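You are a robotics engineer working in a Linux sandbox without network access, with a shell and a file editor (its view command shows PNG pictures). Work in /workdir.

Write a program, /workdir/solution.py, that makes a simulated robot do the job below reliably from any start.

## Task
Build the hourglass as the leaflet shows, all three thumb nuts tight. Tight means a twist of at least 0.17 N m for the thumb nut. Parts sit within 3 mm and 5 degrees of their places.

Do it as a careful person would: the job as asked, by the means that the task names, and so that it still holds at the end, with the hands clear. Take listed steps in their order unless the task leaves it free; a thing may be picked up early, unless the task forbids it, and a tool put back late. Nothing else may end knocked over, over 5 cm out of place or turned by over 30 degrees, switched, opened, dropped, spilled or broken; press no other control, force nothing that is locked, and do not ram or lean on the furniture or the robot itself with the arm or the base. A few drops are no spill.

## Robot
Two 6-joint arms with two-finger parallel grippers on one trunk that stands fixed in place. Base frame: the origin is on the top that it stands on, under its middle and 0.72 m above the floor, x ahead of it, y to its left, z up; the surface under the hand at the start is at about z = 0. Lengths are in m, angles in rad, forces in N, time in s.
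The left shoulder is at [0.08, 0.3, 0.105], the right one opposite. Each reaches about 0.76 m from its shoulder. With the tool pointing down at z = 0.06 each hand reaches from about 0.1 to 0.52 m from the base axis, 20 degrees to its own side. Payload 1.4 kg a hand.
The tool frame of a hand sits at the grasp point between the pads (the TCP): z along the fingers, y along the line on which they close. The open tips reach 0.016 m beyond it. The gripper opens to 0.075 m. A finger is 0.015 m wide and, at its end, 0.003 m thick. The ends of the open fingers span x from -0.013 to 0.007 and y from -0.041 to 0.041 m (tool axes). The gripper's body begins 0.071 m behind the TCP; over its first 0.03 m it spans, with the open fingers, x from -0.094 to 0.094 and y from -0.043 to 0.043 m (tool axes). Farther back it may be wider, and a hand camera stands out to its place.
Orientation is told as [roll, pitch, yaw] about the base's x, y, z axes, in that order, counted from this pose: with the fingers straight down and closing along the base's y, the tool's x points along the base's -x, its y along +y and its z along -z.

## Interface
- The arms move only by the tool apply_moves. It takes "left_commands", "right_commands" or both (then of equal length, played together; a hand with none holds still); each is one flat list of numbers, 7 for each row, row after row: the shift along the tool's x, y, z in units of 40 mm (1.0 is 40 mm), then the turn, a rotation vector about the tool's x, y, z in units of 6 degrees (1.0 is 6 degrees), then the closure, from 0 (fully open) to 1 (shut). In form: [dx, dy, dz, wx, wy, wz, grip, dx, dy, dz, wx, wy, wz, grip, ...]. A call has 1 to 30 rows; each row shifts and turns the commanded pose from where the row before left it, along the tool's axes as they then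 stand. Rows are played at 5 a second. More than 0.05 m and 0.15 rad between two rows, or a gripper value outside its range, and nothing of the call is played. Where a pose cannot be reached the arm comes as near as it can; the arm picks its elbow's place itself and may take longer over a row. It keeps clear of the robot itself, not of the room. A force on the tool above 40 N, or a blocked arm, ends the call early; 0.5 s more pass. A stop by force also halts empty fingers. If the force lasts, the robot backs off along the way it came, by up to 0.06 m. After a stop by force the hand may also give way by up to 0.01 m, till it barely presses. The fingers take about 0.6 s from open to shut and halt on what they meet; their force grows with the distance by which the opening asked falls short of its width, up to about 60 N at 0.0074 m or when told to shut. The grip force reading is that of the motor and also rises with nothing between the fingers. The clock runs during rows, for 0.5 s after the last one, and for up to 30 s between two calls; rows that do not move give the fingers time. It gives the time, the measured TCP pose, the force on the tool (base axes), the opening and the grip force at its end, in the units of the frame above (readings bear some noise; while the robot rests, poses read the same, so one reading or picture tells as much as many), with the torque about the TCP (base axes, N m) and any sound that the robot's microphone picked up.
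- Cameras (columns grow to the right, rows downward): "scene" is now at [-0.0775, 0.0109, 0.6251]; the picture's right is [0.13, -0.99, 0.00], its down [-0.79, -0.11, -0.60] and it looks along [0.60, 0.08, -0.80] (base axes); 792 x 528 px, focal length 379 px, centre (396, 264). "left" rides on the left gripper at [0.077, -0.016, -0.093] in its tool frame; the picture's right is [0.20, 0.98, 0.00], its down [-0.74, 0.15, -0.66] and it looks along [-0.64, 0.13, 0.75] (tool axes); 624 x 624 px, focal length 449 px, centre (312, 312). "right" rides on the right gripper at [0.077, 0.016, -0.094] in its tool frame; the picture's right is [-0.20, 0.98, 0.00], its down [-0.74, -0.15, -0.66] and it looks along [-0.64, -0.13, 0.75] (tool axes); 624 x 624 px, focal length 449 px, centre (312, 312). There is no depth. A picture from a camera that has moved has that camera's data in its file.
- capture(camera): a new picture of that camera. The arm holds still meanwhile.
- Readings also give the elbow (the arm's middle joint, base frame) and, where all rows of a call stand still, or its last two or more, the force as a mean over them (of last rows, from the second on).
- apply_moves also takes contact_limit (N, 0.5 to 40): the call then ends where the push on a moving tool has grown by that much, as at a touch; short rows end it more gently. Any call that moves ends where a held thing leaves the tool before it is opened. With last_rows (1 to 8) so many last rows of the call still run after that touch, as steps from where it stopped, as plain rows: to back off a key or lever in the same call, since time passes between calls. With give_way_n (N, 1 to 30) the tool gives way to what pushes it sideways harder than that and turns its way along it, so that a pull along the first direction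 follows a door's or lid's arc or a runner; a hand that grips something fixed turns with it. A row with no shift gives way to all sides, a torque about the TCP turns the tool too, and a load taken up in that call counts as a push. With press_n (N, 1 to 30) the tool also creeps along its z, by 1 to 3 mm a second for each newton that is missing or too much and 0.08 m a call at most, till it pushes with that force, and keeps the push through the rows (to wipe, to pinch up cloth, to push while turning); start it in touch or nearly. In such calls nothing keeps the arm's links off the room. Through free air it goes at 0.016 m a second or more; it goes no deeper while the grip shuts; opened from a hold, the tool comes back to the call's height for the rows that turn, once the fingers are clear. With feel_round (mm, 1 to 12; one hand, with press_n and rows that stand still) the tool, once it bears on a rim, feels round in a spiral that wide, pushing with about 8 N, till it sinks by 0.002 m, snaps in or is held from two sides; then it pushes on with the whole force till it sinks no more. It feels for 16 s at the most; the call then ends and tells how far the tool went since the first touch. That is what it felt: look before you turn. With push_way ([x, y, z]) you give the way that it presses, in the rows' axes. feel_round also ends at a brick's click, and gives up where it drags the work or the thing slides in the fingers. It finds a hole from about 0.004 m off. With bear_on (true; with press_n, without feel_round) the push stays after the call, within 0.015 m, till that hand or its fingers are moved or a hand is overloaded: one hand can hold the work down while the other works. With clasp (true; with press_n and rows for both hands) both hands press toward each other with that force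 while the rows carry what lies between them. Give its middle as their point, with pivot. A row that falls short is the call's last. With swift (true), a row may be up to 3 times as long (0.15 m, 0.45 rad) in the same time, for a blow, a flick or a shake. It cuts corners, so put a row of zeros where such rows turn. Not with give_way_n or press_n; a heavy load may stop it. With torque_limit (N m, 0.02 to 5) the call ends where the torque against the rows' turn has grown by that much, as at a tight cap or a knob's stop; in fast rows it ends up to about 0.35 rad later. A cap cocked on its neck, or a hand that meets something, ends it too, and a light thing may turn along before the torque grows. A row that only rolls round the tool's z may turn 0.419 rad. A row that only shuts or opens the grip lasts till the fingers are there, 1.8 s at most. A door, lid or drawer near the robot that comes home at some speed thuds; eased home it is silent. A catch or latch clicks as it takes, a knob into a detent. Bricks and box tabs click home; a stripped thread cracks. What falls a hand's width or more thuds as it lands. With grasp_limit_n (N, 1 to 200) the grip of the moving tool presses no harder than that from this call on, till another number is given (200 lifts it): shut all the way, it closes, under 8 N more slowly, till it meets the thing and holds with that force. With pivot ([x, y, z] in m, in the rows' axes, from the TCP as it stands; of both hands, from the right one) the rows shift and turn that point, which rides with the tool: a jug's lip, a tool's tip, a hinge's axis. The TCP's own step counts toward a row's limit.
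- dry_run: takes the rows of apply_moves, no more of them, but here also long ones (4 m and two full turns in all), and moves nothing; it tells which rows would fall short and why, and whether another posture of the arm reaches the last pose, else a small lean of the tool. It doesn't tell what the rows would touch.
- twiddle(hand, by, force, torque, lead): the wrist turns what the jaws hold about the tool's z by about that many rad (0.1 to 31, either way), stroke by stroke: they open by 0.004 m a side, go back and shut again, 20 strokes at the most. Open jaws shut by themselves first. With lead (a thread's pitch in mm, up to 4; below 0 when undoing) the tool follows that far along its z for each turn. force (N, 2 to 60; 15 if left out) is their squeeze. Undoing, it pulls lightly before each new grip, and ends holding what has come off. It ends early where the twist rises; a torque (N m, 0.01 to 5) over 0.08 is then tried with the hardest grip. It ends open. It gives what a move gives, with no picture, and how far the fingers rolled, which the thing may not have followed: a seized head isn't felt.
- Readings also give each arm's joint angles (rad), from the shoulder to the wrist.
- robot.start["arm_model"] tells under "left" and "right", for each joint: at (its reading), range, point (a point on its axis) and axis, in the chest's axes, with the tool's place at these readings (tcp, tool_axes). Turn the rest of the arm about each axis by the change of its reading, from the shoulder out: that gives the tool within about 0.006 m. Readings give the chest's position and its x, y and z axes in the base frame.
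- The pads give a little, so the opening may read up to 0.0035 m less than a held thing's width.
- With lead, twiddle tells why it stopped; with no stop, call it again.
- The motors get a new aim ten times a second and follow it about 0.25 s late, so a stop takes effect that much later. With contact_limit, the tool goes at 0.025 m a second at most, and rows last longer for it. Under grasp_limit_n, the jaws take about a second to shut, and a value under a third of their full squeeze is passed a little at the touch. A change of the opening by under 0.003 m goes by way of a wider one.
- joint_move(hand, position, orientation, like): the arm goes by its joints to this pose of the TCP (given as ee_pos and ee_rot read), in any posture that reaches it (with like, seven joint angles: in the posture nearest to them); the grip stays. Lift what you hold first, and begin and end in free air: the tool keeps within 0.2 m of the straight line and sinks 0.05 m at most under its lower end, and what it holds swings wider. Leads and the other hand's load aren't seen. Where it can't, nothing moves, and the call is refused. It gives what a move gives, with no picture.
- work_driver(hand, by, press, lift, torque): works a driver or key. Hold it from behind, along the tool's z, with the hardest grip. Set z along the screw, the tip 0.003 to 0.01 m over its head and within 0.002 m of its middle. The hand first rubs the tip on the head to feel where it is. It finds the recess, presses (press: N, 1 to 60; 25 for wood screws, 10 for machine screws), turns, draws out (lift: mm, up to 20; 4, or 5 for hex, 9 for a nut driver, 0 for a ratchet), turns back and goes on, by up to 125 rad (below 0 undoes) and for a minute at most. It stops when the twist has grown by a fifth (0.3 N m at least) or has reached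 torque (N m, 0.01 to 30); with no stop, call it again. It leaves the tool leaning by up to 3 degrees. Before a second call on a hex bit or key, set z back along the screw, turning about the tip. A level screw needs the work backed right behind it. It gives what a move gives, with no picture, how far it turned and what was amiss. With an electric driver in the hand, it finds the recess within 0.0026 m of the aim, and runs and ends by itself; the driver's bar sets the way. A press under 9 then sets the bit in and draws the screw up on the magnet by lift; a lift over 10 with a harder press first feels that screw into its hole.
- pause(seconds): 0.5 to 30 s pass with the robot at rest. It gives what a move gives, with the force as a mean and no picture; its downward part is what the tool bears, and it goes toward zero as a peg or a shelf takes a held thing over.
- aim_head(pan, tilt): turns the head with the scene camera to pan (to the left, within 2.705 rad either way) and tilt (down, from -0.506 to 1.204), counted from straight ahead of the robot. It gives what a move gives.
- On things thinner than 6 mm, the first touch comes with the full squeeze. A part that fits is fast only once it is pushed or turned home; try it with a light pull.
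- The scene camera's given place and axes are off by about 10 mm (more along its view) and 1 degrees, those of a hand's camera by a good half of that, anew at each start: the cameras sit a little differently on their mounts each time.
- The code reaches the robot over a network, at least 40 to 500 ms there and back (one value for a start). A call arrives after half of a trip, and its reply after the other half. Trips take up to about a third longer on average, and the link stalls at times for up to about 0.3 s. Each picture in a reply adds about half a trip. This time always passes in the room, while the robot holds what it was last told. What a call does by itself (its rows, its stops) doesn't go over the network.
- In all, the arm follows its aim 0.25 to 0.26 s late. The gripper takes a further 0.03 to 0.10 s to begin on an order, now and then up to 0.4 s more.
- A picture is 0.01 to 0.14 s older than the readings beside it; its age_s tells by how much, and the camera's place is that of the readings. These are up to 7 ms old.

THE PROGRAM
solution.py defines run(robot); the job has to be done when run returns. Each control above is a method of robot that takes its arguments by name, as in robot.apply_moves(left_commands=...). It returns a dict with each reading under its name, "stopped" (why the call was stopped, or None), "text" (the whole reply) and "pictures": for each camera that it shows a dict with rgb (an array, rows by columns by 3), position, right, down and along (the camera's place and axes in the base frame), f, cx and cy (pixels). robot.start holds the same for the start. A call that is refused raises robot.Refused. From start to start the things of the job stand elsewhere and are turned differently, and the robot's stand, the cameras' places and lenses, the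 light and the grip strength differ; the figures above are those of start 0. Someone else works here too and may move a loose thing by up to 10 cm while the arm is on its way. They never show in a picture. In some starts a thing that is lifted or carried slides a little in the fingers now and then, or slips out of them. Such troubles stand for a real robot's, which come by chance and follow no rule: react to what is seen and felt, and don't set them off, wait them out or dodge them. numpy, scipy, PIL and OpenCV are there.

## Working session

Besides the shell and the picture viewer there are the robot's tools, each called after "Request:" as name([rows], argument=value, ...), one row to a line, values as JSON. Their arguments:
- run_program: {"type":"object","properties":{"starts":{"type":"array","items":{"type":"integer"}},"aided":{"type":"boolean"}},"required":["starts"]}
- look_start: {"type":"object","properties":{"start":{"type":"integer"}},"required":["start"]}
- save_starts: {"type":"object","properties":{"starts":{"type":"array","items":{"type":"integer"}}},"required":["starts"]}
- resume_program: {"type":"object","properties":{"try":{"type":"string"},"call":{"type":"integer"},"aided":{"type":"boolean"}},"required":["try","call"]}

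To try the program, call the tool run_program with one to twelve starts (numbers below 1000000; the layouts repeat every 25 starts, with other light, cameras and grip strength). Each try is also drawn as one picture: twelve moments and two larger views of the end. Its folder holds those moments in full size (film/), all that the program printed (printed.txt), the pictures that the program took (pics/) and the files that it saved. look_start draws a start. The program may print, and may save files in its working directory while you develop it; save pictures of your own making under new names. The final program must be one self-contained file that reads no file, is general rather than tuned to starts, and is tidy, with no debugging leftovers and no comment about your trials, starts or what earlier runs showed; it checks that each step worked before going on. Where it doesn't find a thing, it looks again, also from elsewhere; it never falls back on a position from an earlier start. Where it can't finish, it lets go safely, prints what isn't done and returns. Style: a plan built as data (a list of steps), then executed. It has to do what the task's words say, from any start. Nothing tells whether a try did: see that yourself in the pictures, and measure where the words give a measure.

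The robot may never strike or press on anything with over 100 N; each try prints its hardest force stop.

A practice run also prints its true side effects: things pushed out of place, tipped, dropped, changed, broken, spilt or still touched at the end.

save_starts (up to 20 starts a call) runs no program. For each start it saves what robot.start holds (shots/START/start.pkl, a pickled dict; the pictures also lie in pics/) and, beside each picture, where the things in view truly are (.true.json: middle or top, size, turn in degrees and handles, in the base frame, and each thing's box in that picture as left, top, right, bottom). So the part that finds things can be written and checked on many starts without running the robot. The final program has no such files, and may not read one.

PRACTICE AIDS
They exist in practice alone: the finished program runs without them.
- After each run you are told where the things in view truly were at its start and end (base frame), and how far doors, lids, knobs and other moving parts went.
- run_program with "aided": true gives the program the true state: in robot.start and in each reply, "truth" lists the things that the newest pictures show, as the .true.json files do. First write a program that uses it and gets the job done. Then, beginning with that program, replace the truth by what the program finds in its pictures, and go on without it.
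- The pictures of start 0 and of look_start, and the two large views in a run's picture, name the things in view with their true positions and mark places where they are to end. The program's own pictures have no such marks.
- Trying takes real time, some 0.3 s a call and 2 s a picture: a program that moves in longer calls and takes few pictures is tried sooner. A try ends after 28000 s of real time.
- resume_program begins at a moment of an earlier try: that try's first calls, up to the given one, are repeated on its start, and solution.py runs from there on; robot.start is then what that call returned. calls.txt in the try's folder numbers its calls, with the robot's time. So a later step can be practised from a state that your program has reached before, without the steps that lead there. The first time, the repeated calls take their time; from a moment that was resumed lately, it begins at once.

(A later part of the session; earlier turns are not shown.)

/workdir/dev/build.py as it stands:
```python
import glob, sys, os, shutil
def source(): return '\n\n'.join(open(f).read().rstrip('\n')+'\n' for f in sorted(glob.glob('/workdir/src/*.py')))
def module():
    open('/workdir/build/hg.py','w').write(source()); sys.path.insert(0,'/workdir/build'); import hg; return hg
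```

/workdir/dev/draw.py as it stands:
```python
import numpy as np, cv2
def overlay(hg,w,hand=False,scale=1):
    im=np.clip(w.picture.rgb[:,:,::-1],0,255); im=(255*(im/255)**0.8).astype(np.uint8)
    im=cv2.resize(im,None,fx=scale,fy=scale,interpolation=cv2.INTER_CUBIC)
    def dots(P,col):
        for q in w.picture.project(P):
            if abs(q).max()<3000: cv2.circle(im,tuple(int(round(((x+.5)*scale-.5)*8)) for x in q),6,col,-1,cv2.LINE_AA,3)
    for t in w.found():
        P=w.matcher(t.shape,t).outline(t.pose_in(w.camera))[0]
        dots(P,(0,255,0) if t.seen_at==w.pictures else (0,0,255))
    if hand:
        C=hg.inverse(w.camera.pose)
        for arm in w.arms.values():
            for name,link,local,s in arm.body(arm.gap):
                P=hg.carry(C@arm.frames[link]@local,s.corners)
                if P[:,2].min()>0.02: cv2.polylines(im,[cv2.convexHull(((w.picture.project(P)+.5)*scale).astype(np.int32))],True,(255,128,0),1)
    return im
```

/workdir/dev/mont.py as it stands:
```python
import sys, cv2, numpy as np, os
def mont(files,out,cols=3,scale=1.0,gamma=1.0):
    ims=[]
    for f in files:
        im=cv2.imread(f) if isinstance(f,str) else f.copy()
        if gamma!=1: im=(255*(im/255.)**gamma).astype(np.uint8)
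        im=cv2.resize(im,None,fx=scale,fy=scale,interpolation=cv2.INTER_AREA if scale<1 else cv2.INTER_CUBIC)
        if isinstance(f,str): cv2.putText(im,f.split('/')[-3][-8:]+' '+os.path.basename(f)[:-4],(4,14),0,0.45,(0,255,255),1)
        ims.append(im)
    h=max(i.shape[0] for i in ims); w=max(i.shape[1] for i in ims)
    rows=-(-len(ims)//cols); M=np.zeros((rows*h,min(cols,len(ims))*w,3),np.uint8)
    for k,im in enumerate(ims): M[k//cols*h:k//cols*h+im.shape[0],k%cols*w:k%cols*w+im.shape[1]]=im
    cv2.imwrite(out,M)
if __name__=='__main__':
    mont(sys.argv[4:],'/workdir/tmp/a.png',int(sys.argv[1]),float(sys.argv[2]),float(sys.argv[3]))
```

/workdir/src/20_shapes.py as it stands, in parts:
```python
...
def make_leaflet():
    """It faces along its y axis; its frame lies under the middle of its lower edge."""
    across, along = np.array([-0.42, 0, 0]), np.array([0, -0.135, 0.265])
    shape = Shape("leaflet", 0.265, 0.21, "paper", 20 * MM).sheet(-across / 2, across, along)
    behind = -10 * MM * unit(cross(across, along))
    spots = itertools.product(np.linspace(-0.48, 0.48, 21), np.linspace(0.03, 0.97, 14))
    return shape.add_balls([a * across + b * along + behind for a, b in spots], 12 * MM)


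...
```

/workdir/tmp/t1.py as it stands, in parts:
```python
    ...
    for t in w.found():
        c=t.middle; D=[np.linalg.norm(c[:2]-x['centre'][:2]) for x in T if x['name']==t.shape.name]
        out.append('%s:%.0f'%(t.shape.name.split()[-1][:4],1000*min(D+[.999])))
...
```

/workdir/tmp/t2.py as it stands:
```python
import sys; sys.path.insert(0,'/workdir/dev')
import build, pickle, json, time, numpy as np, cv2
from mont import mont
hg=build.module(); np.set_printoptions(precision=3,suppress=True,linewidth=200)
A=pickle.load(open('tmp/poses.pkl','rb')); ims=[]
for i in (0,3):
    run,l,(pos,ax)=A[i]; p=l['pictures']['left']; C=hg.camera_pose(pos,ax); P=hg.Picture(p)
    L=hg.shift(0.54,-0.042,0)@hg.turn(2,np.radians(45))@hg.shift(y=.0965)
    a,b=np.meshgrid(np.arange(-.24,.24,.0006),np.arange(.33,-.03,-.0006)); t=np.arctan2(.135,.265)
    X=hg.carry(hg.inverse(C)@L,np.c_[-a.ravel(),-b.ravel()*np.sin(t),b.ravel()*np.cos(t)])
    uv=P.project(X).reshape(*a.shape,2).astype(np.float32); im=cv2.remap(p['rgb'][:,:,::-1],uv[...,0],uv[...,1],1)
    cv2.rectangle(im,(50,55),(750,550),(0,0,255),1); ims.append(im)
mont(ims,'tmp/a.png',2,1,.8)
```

View /workdir/tmp/a.png

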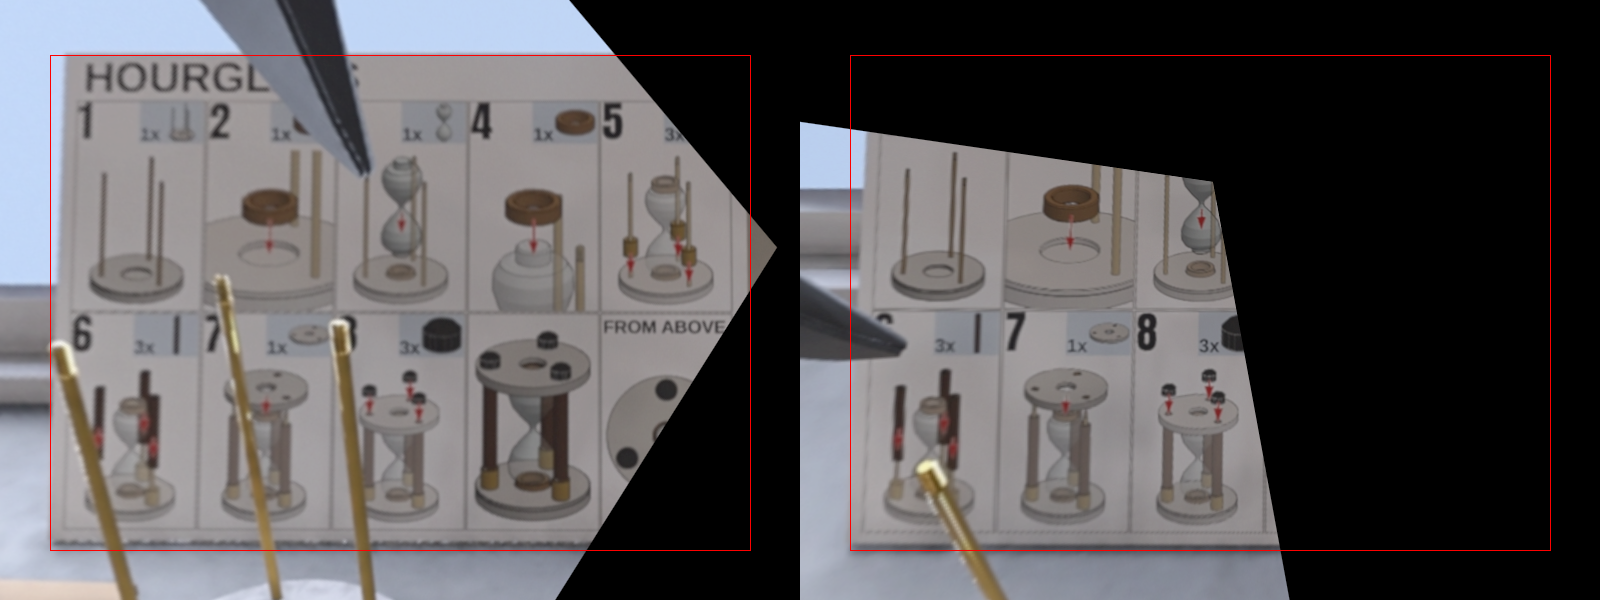

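```bash
cd /workdir; export OMP_NUM_THREADS=1; sed -i 's/np.array(\[0, -0.135, 0.265\])/np.array([0, -0.185, 0.264])/' src/20_shapes.py; sed -i 's/t=np.arctan2(.135,.265)/t=np.arctan2(.185,.264)/; s/(50,55),(750,550)/(50,13),(750,550)/; s/tmp\/a.png/tmp\/b.png/' tmp/t2.py; python3 tmp/t2.py; sed -i "s/if x\['name'\]==t.shape.name\]/if x['name']==t.shape.name]; D=[abs(d-.0965) for d in D] if t.shape is hg.LEAFLET else D/" tmp/t1.py; (python3 tmp/t1.py 0 0 1 2 3 4 5 6 7 8 9 10 11 12 > tmp/o1.txt &  python3 tmp/t1.py 0 13 14 15 16 17 18 19 20 21 22 23 24 > tmp/o2.txt; wait); cat tmp/o1.txt tmp/o2.txt | sed -E 's/ (colu|coll|nut|ring):(1?[0-9]|2[0-5])\b//g'
```

```text
0 foot:5 top:4 leaf:3 bulb:6 nut:129 | MISS ['column', 'nut', 'board', 'leaflet', 'plant'] 10.6
1 foot:4 top:4 boar:999 bulb:4 nut:399 | MISS ['ring', 'nut', 'leaflet'] 10.6
2 foot:2 top:1 bulb:13 nut:309 | MISS ['ring', 'column', 'nut', 'board', 'leaflet'] 11.2
3 foot:11 top:13 leaf:15 boar:11 bulb:569 | MISS ['bulb', 'leaflet'] 11.2
4 top:15 boar:20 bulb:504 nut:110 | MISS ['foot', 'bulb', 'nut', 'leaflet'] 11.6
5 foot:3 top:5 leaf:2 bulb:9 | MISS ['ring', 'column', 'board', 'leaflet'] 10.2
6 foot:11 top:12 colu:669 nut:373 ring:171 | MISS ['bulb', 'column', 'column', 'column', 'nut', 'board', 'leaflet', 'plant'] 12.0
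7 foot:5 top:4 leaf:999 boar:9 | MISS ['bulb', 'plant'] 11.1
8 foot:9 top:8 leaf:42 | MISS ['bulb', 'column', 'column', 'board', 'leaflet', 'plant'] 8.8
9 foot:36 top:21 leaf:15 boar:999 bulb:29 colu:37 colu:38 coll:28 nut:26 colu:39 coll:29 nut:269 ring:27 ring:37 | MISS ['nut', 'leaflet'] 8.3
10 foot:12 top:10 leaf:5 boar:14 bulb:7 | MISS ['ring', 'leaflet'] 10.3
11 foot:3 top:3 boar:6 nut:440 | MISS ['bulb', 'column', 'nut', 'leaflet'] 8.3
12 foot:6 top:2 leaf:17 | MISS ['bulb', 'ring', 'board', 'leaflet'] 6.0
13 foot:9 top:7 leaf:11 boar:999 bulb:26 | MISS ['leaflet'] 11.2
14 foot:5 top:4 leaf:30 | MISS ['column', 'column', 'column', 'board', 'leaflet'] 9.3
15 foot:23 top:21 leaf:49 boar:32 bulb:22 nut:82 colu:26 nut:26 | MISS ['nut', 'leaflet'] 10.7
16 foot:6 top:6 leaf:4 boar:10 | MISS ['bulb', 'leaflet'] 12.3
17 foot:5 top:5 leaf:27 boar:999 | MISS ['bulb', 'leaflet'] 10.9
18 foot:6 top:6 leaf:26 boar:7 bulb:24 | MISS ['ring', 'leaflet'] 12.4
19 foot:4 top:4 boar:999 bulb:4 nut:424 | MISS ['nut', 'leaflet'] 12.1
20 foot:12 top:11 leaf:8 bulb:14 | MISS ['column', 'column', 'board', 'leaflet'] 9.5
21 foot:14 top:14 leaf:1 bulb:15 nut:166 | MISS ['column', 'column', 'column', 'nut', 'board', 'leaflet'] 10.5
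22 top:10 leaf:319 boar:999 bulb:4 nut:400 ring:447 | MISS ['foot', 'ring', 'nut', 'plant'] 9.0
23 foot:14 top:13 leaf:18 | MISS ['bulb', 'column', 'column', 'board', 'leaflet'] 9.7
24 foot:3 top:2 boar:2 bulb:6 nut:149 nut:292 | MISS ['ring', 'nut', 'nut', 'leaflet'] 9.7
```

View /workdir/tmp/b.png

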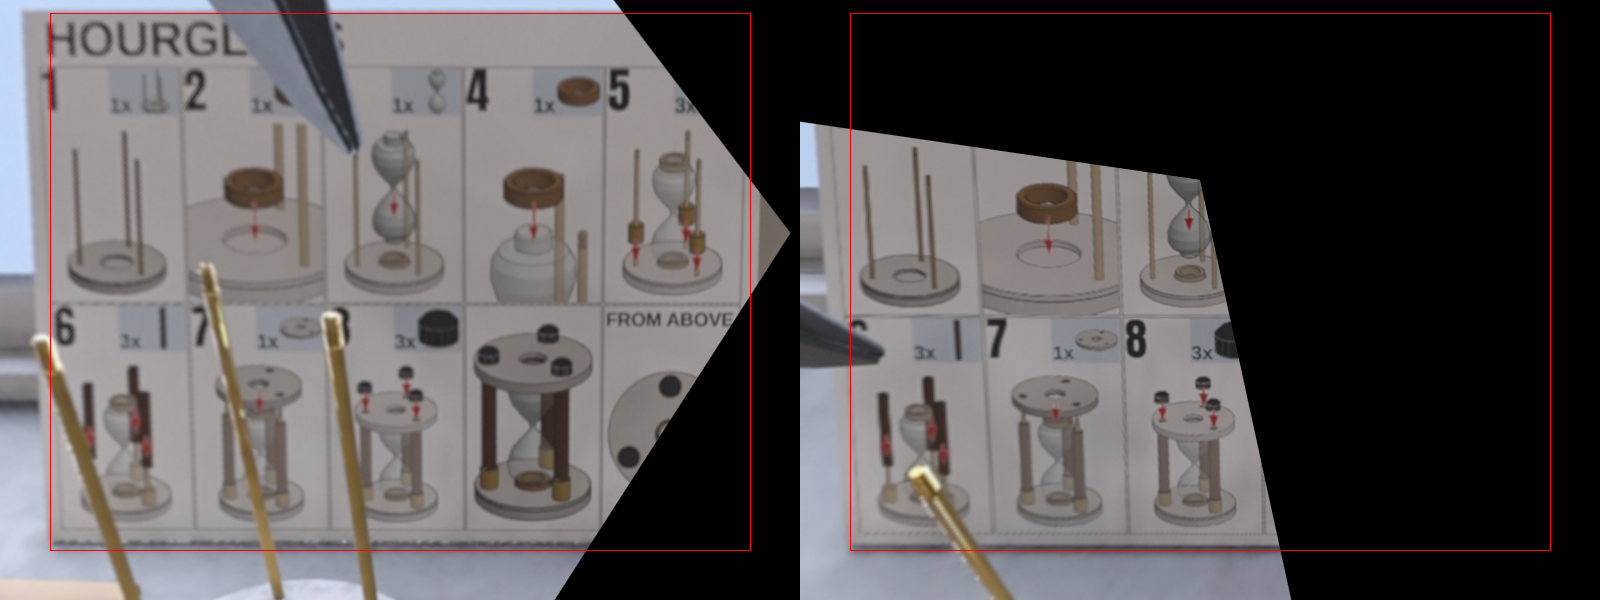

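```bash
cd /workdir; ls; ls src dev tmp runs; wc -l src/*; cat src/00_head.py src/10_geometry.py src/20_shapes.py
```

```text
build
dev
pics
runs
shots
solution.py
src
start0
tmp
dev:
__pycache__
build.py
draw.py
ef.py
kin.py
mont.py
mv.py
xp.py

runs:
003_start0
004_start1
004_start4
004_start7
004_start8
005_start1
005_start9
006_start1
008_start1
008_start26
008_start9
009_start9

src:
00_head.py
10_geometry.py
20_shapes.py
30_kinematics.py
40_vision.py
50_estimate.py
60_arm.py
70_world.py

tmp:
a.png
allv.pkl
b.png
c.py
cal.py
cal2.py
cal3.py
cal4.py
fing.py
fr.py
g.py
m0.png
m12.png
m18.png
m24.png
m6.png
n.py
o1.txt
o2.txt
pl.py
poses.pkl
rect.py
runs
t1.py
t2.py
tab.py
tmp
   27 src/00_head.py
  137 src/10_geometry.py
  209 src/20_shapes.py
   75 src/30_kinematics.py
  224 src/40_vision.py
  130 src/50_estimate.py
  117 src/60_arm.py
  227 src/70_world.py
 1146 total
"""Builds the hourglass of the leaflet with a two-armed robot.

The program keeps one estimate (a Kalman filter) of the errors of the arms and
cameras and of the pose of every part. Each picture refines it by fitting the
outlines of the parts' models to the edges in the picture. Grasps and paths are
chosen against that estimate, and each step is checked by sight before the next
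one begins. PLAN, at the end of the file, lists the steps.

Poses are 4x4 matrices. A twist is a shift and a rotation vector, six numbers.
"""
import itertools
from dataclasses import dataclass

import cv2
import numpy as np
from scipy.spatial import ConvexHull

cv2.setNumThreads(1)

MM = 0.001
DEG = np.pi / 180
X, Y, Z = range(3)
UP = np.array([0.0, 0.0, 1.0])


class Trouble(Exception):
    """A step did not go as meant; it may be tried again."""
# ---------------------------------------------------------------- geometry

def norm(vectors):
    return np.sqrt(np.square(vectors).sum(-1))


def unit(vectors):
    return vectors / (norm(vectors)[..., None] + 1e-12)


def dot(a, b):
    return (a * b).sum(-1)


def cross(a, b):
    return a[..., [1, 2, 0]] * b[..., [2, 0, 1]] - a[..., [2, 0, 1]] * b[..., [1, 2, 0]]


def wrap(angle, period=2 * np.pi):
    return (angle + period / 2) % period - period / 2


def turn(axis, angle):
    """Poses that turn about one coordinate axis."""
    angle = np.asarray(angle, float)
    pose = np.zeros(angle.shape + (4, 4)) + np.eye(4)
    i, j = (axis + 1) % 3, (axis + 2) % 3
    pose[..., i, i] = pose[..., j, j] = np.cos(angle)
    pose[..., j, i] = np.sin(angle)
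    pose[..., i, j] = -np.sin(angle)
    return pose


def shift(x=0.0, y=0.0, z=0.0):
    """Poses that only shift."""
    pose = np.zeros(np.broadcast(x, y, z).shape + (4, 4)) + np.eye(4)
    pose[..., 0, 3], pose[..., 1, 3], pose[..., 2, 3] = x, y, z
    return pose


def inverse(pose):
    return np.linalg.inv(pose)


def carry(pose, points):
    """The points of a frame in the frame's parent."""
    return points @ np.swapaxes(pose[..., :3, :3], -1, -2) + pose[..., None, :3, 3]


def skew(vectors):
    return cross(np.eye(3), np.asarray(vectors)[..., None, :])


def rotation(vectors):
    angle = norm(vectors)[..., None, None]
    k = skew(unit(vectors))
    return np.eye(3) + np.sin(angle) * k + (1 - np.cos(angle)) * k @ k


def rotation_vector(matrix):
    axis = np.array([matrix[2, 1] - matrix[1, 2], matrix[0, 2] - matrix[2, 0],
                     matrix[1, 0] - matrix[0, 1]]) / 2
    return unit(axis) * np.arctan2(norm(axis), (np.trace(matrix) - 1) / 2)


def nudge(pose, twists):
    """The pose shifted, and turned about its own origin, along its parent's axes."""
    twists = np.asarray(twists, float)
    moved = np.tile(pose, twists.shape[:-1] + (1, 1))
    moved[..., :3, :3] = rotation(twists[..., 3:]) @ pose[:3, :3]
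    moved[..., :3, 3] += twists[..., :3]
    return moved


def twist_to(goal, pose):
    """The twist that nudges the pose onto the goal."""
    return np.r_[goal[:3, 3] - pose[:3, 3], rotation_vector(goal[:3, :3] @ pose[:3, :3].T)]


def twist_about(point):
    """Maps a twist about the base's origin to the same motion about the point."""
    matrix = np.eye(6)
    matrix[:3, 3:] = -skew(point)
    return matrix


def twist_axes(pose):
    """Maps a twist in the pose's axes to its parent's axes."""
    return np.kron(np.eye(2), pose[:3, :3])


def lean(pose):
    """The angle between the pose's z axis and the vertical."""
    return np.arccos(np.clip(pose[..., 2, 2], -1, 1))


def heading(vector):
    return np.arctan2(vector[..., 1], vector[..., 0])


def circle(count):
    angles = np.arange(count) * 2 * np.pi / count
    return np.c_[np.cos(angles), np.sin(angles), np.zeros(count)]


class Solid:
    """The convex hull of some points."""

    def __init__(self, corners):
        self.corners = np.array(corners, float)
        planes = np.unique(ConvexHull(self.corners).equations.round(7), axis=0)
        self.normals, self.offsets = planes[:, :3], planes[:, 3]
        self.centre = (self.corners.max(0) + self.corners.min(0)) / 2
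        self.radius = norm(self.corners - self.centre).max()

    @classmethod
    def box(cls, xs, ys, zs):
        return cls(list(itertools.product(xs, ys, zs)))

    @classmethod
    def prism(cls, rings, at=(0, 0), sides=8):
        """Encloses a round body given by (radius, height) rings."""
        rim = circle(sides) / np.cos(np.pi / sides)
        return cls(np.vstack([rim * radius + [*at, z] for radius, z in rings]))

    def distance(self, points):
        """A lower bound of the distance to the points; negative inside."""
        return (points @ self.normals.T + self.offsets).max(-1)

    def crosses(self, eye, points, margin):
        """Which of the lines from the eye to the points pass through it."""
        height = self.normals @ eye + self.offsets - margin
        slope = (points - eye) @ self.normals.T
        where = -height / np.where(abs(slope) < 1e-9, 1e-9, slope)
        enter = np.where(slope <= -1e-9, where, 0).max(1)
        leave = np.where(slope > -1e-9, where, 1).min(1)
        return np.maximum(enter, 0) < np.minimum(leave, 1)
# ------------------------------------------------------------------ shapes
# A part's frame lies in the middle of its underside, with z along its axis.

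FOOT_HEIGHT = 18 * MM
RECESS_FLOOR = 13 * MM
ROD_TOP = 184 * MM
RODS = 51 * MM * circle(3)[:, :2]
BOARD_HEIGHT = 8 * MM

# Colours against the table's, as (warmth, greenness, lightness): mean, spread.
TINTS = {
    "brass": ((0.95, 0.21, -0.5), (0.40, 0.08, 0.7)),
    "cork": ((0.58, 0.03, -0.25), (0.15, 0.05, 0.5)),
    "walnut": ((0.62, -0.04, -1.1), (0.22, 0.06, 0.45)),
    "black": ((0.12, 0.0, -1.7), (0.22, 0.08, 0.55)),
    "marble": ((0.01, 0.0, 0.3), (0.08, 0.04, 0.25)),
    "wood": ((0.42, 0.02, -0.05), (0.13, 0.04, 0.45)),
    "paper": ((0.16, 0.01, 0.15), (0.08, 0.04, 0.35)),
    "leaf": ((0.25, 0.45, -0.7), (0.35, 0.2, 0.7)),
    "sand": ((0.0, 0.0, -0.55), (0.12, 0.04, 0.3)),
}


class Shape:
    """What a kind of thing looks like and how much room it takes."""

    def __init__(self, name, height, radius, tint, spacing, mass=0.0):
        self.name, self.height, self.radius = name, height, radius
        self.tint, self.spacing, self.mass = tint, spacing, mass
        self.edges = np.zeros((0, 4, 3))  # point, tangent, normals of the two faces
        self.flanks = np.zeros((0, 6))    # axis x, y, radius, z, normal's radial and z part
        self.skin = np.zeros((0, 2, 3))   # point and normal where it shows its tint
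        self.balls = np.zeros((0, 4))     # centre and radius
        self.solids = []

    def lathe(self, profile, at=(0, 0), tinted=True, spacing=None):
        """Adds a round surface. The (radius, z) profile in mm runs out, up and in."""
        spacing = spacing or self.spacing
        profile = np.array(profile, float) * MM
        steps = np.diff(profile, axis=0)
        normals = unit(steps[:, ::-1] * [1, -1])
        for start, step, normal in zip(profile, steps, normals):
            count = max(1, round(norm(step) / spacing))
            rings = start + step * (np.arange(count)[:, None] + 0.5) / count
            if normal[0] > 0.05:
                flanks = [[*at, *ring, *normal] for ring in rings]
                self.flanks = np.vstack([self.flanks, flanks])
            if tinted and normal[0] > -0.5:
                for radius, z in rings[count // 4::2]:
                    out = circle(8)
                    skin = np.stack([out * radius + [*at, z], out * normal[0] + UP * normal[1]], 1)
                    self.skin = np.vstack([self.skin, skin])
        for (radius, z), before, after in zip(profile[1:], normals, normals[1:]):
            if before[0] * after[1] - before[1] * after[0] > 0.5:
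                if min(before[0], after[0]) < -0.5:
                    before = after = max(before, after, key=lambda normal: normal[0])
                self.rim(radius, z, before, after, at, spacing)
        return self

    def rim(self, radius, z, before, after, at, spacing):
        out = circle(max(10, round(2 * np.pi * radius / spacing)))
        faces = [out * normal[0] + UP * normal[1] for normal in (before, after)]
        edges = np.stack([out * radius + [*at, z], cross(UP, out), *faces], 1)
        self.edges = np.vstack([self.edges, edges])
        return self

    def line(self, start, end, face, other_face):
        count = max(1, round(norm(end - start) / self.spacing))
        edges = [[start + (end - start) * (i + 0.5) / count, unit(end - start), face, other_face]
                 for i in range(count)]
        self.edges = np.vstack([self.edges, edges])
        return self

    def sheet(self, corner, across, along):
        """Adds a flat rectangle whose front is the side of across x along."""
        front = unit(cross(across, along))
        corners = corner + np.array([0 * across, across, across + along, along])
        for start, end in zip(corners, np.roll(corners, -1, 0)):
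            self.line(start, end, front, -unit(cross(front, end - start)))
        spots = itertools.product(np.linspace(0.06, 0.94, 5), repeat=2)
        self.skin = np.array([[corner + a * across + b * along, front] for a, b in spots])
        self.solids.append(Solid(np.vstack([corners, corners - 2 * MM * front])))
        return self

    def add_balls(self, centres, radius):
        centres = np.reshape(centres, (-1, 3))
        self.balls = np.vstack([self.balls, np.c_[centres, np.full(len(centres), radius)]])
        return self

    def pillar(self, radius, low, high, at=(0, 0)):
        """Takes up the room of an upright cylinder."""
        self.solids.append(Solid.prism([(radius, low), (radius, high)], at,
                                       16 if radius > 0.03 else 8))
        size = min(radius, (high - low) / 2)
        if size > 0.7 * radius:
            count = int((high - low) / max(radius, 5 * MM)) + 1
            heights = np.linspace(low + 0.7 * size, high - 0.7 * size, count)
            return self.add_balls([[*at, z] for z in heights], radius)
        for ring in np.arange(radius - size, 0.01, -3 * size):
            self.add_balls(circle(int(4.5 * ring / size)) * ring + [*at, low + size], size)
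        return self

    def outline(self, eye):
        """Points of the outline seen from the eye, with the normals that lie across it.

        The third result marks the points that border on the background.
        """
        points, tangents, faces = self.edges[:, 0], self.edges[:, 1], self.edges[:, 2:]
        rays = unit(eye - points)
        facing = dot(faces, rays[:, None])
        across = unit(cross(rays, tangents))
        across *= np.where(dot(across, faces.sum(1)) < 0, -1, 1)[:, None]
        shown = facing.max(1) > 0.12

        axis, (radius, z, outward, upward) = self.flanks[:, :2], self.flanks[:, 2:].T
        away = eye[:2] - axis
        cosine = (radius - upward / outward * (eye[2] - z)) / (norm(away) + 1e-9)
        grazed = np.tile(abs(cosine) < 0.97, 2)
        half = np.arccos(np.clip(cosine, -1, 1))
        angles = (heading(away) + np.array([half, -half])).reshape(2, -1, 1)
        out = np.concatenate([np.cos(angles), np.sin(angles), 0 * angles], -1)
        limbs = (out * radius[:, None] + np.c_[axis, z]).reshape(-1, 3)
        normals = (out * outward[:, None] + UP * upward[:, None]).reshape(-1, 3)
        return (np.vstack([points[shown], limbs[grazed]]),
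                np.vstack([across[shown], normals[grazed]]),
                np.r_[facing.min(1)[shown] < 0, np.ones(grazed.sum(), bool)])

    def patches(self, eye):
        """Points that show the tint to the eye."""
        points, normals = self.skin[:, 0], self.skin[:, 1]
        points = points[dot(normals, unit(eye - points)) > 0.45]
        return points[::1 + len(points) // 30]


def tube(name, radius, bore, height, tint, spacing, mass):
    shape = Shape(name, height * MM, radius * MM, tint, spacing * MM, mass)
    shape.lathe([(bore, 1), (bore, 0), (radius, 0), (radius, height), (bore, height),
                 (bore, height - 1)])
    return shape.pillar(radius * MM, 0, height * MM)


def make_foot():
    shape = Shape("marble foot", ROD_TOP, 67 * MM, "brass", 7 * MM, 0.9)
    shape.lathe([(67, 0), (67, 18), (21, 18), (21, 13)], tinted=False)
    shape.pillar(67 * MM, 0, FOOT_HEIGHT)
    for rod in RODS:
        shape.lathe([(2.5, 20), (2.5, 184), (0, 184)], rod)
        shape.pillar(2.5 * MM, FOOT_HEIGHT, ROD_TOP, rod)
    return shape


def make_top():
    shape = Shape("marble top", 12 * MM, 67 * MM, "brass", 6 * MM, 0.45)
    shape.lathe([(60, 0), (67, 0), (67, 12), (15.5, 12), (15.5, 10)], tinted=False)
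    for rod in RODS:
        shape.lathe([(5.7, 12), (3.5, 12)], rod)
        shape.rim(5.7 * MM, 12 * MM, (0, 1), (0, 1), rod, 3 * MM)
    return shape.pillar(67 * MM, 0, 12 * MM)


def make_bulb():
    half = [(12, 10), (18, 13), (22.5, 17), (25.8, 22), (27.5, 27), (27.8, 32), (27, 38),
            (25, 44), (21.7, 51), (17, 58), (11.5, 65), (6, 71), (3, 76)]
    shape = Shape("glass bulb", 152 * MM, 27.5 * MM, "sand", 5 * MM, 0.15)
    shape.lathe([(0, 0), (12, 0), (12, 10)], tinted=False)
    shape.lathe(half[:8]).lathe(half[7:], tinted=False)
    shape.lathe([(radius, 152 - z) for radius, z in half[::-1]] + [(12, 152), (0, 152)],
                tinted=False)
    for flip, base in ((1, 0), (-1, shape.height)):
        shape.solids.append(Solid.prism([(r * MM, base + flip * z * MM) for r, z in half[::3]]))
        for radius, z in ((12, 7), (27.5, 33), (20, 47), (10, 63)):
            shape.add_balls([0, 0, base + flip * z * MM], radius * MM)
    return shape


def make_nut():
    shape = Shape("thumb nut", 18 * MM, 12.2 * MM, "black", 2.5 * MM, 0.01)
    shape.lathe([(4, 0), (12.2, 0), (12.2, 11.5), (10.5, 14), (7.5, 16.3), (4, 17.6), (0, 18)])
    return shape.pillar(12.2 * MM, 0, 18 * MM)


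def make_leaflet():
    """It faces along its y axis; its frame lies under the middle of its lower edge."""
    across, along = np.array([-0.42, 0, 0]), np.array([0, -0.185, 0.264])
    shape = Shape("leaflet", 0.265, 0.21, "paper", 20 * MM).sheet(-across / 2, across, along)
    behind = -10 * MM * unit(cross(across, along))
    spots = itertools.product(np.linspace(-0.48, 0.48, 21), np.linspace(0.03, 0.97, 14))
    return shape.add_balls([a * across + b * along + behind for a, b in spots], 12 * MM)


def make_board():
    shape = Shape("parts board", BOARD_HEIGHT, 0.11, "wood", 10 * MM)
    return shape.sheet(np.array([-0.09, -0.07, BOARD_HEIGHT]), np.array([0.18, 0, 0]),
                       np.array([0, 0.14, 0]))


def make_plant():
    shape = Shape("plant", 0.21, 0.07, "black", 8 * MM)
    shape.lathe([(20, 0), (36, 0), (36, 45), (33, 45)])
    return shape.add_balls([0, 0, 0.03], 0.042).add_balls([[0, 0, 0.1], [0, 0, 0.15]], 0.07)


FOOT, TOP, BULB, NUT = make_foot(), make_top(), make_bulb(), make_nut()
CORK = tube("cork ring", 20, 13, 12, "cork", 4, 0.003)
COLLAR = tube("brass collar", 9.8, 3.3, 25, "brass", 2.5, 0.06)
COLUMN = tube("walnut column", 8, 3.3, 118, "walnut", 4, 0.015)
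LEAFLET, BOARD, PLANT = make_leaflet(), make_board(), make_plant()
DISC = Shape("marble disc", 15 * MM, 67 * MM, "marble", 9 * MM).lathe(
    [(67, 14), (67, 15), (19, 15), (19, 14)])
```

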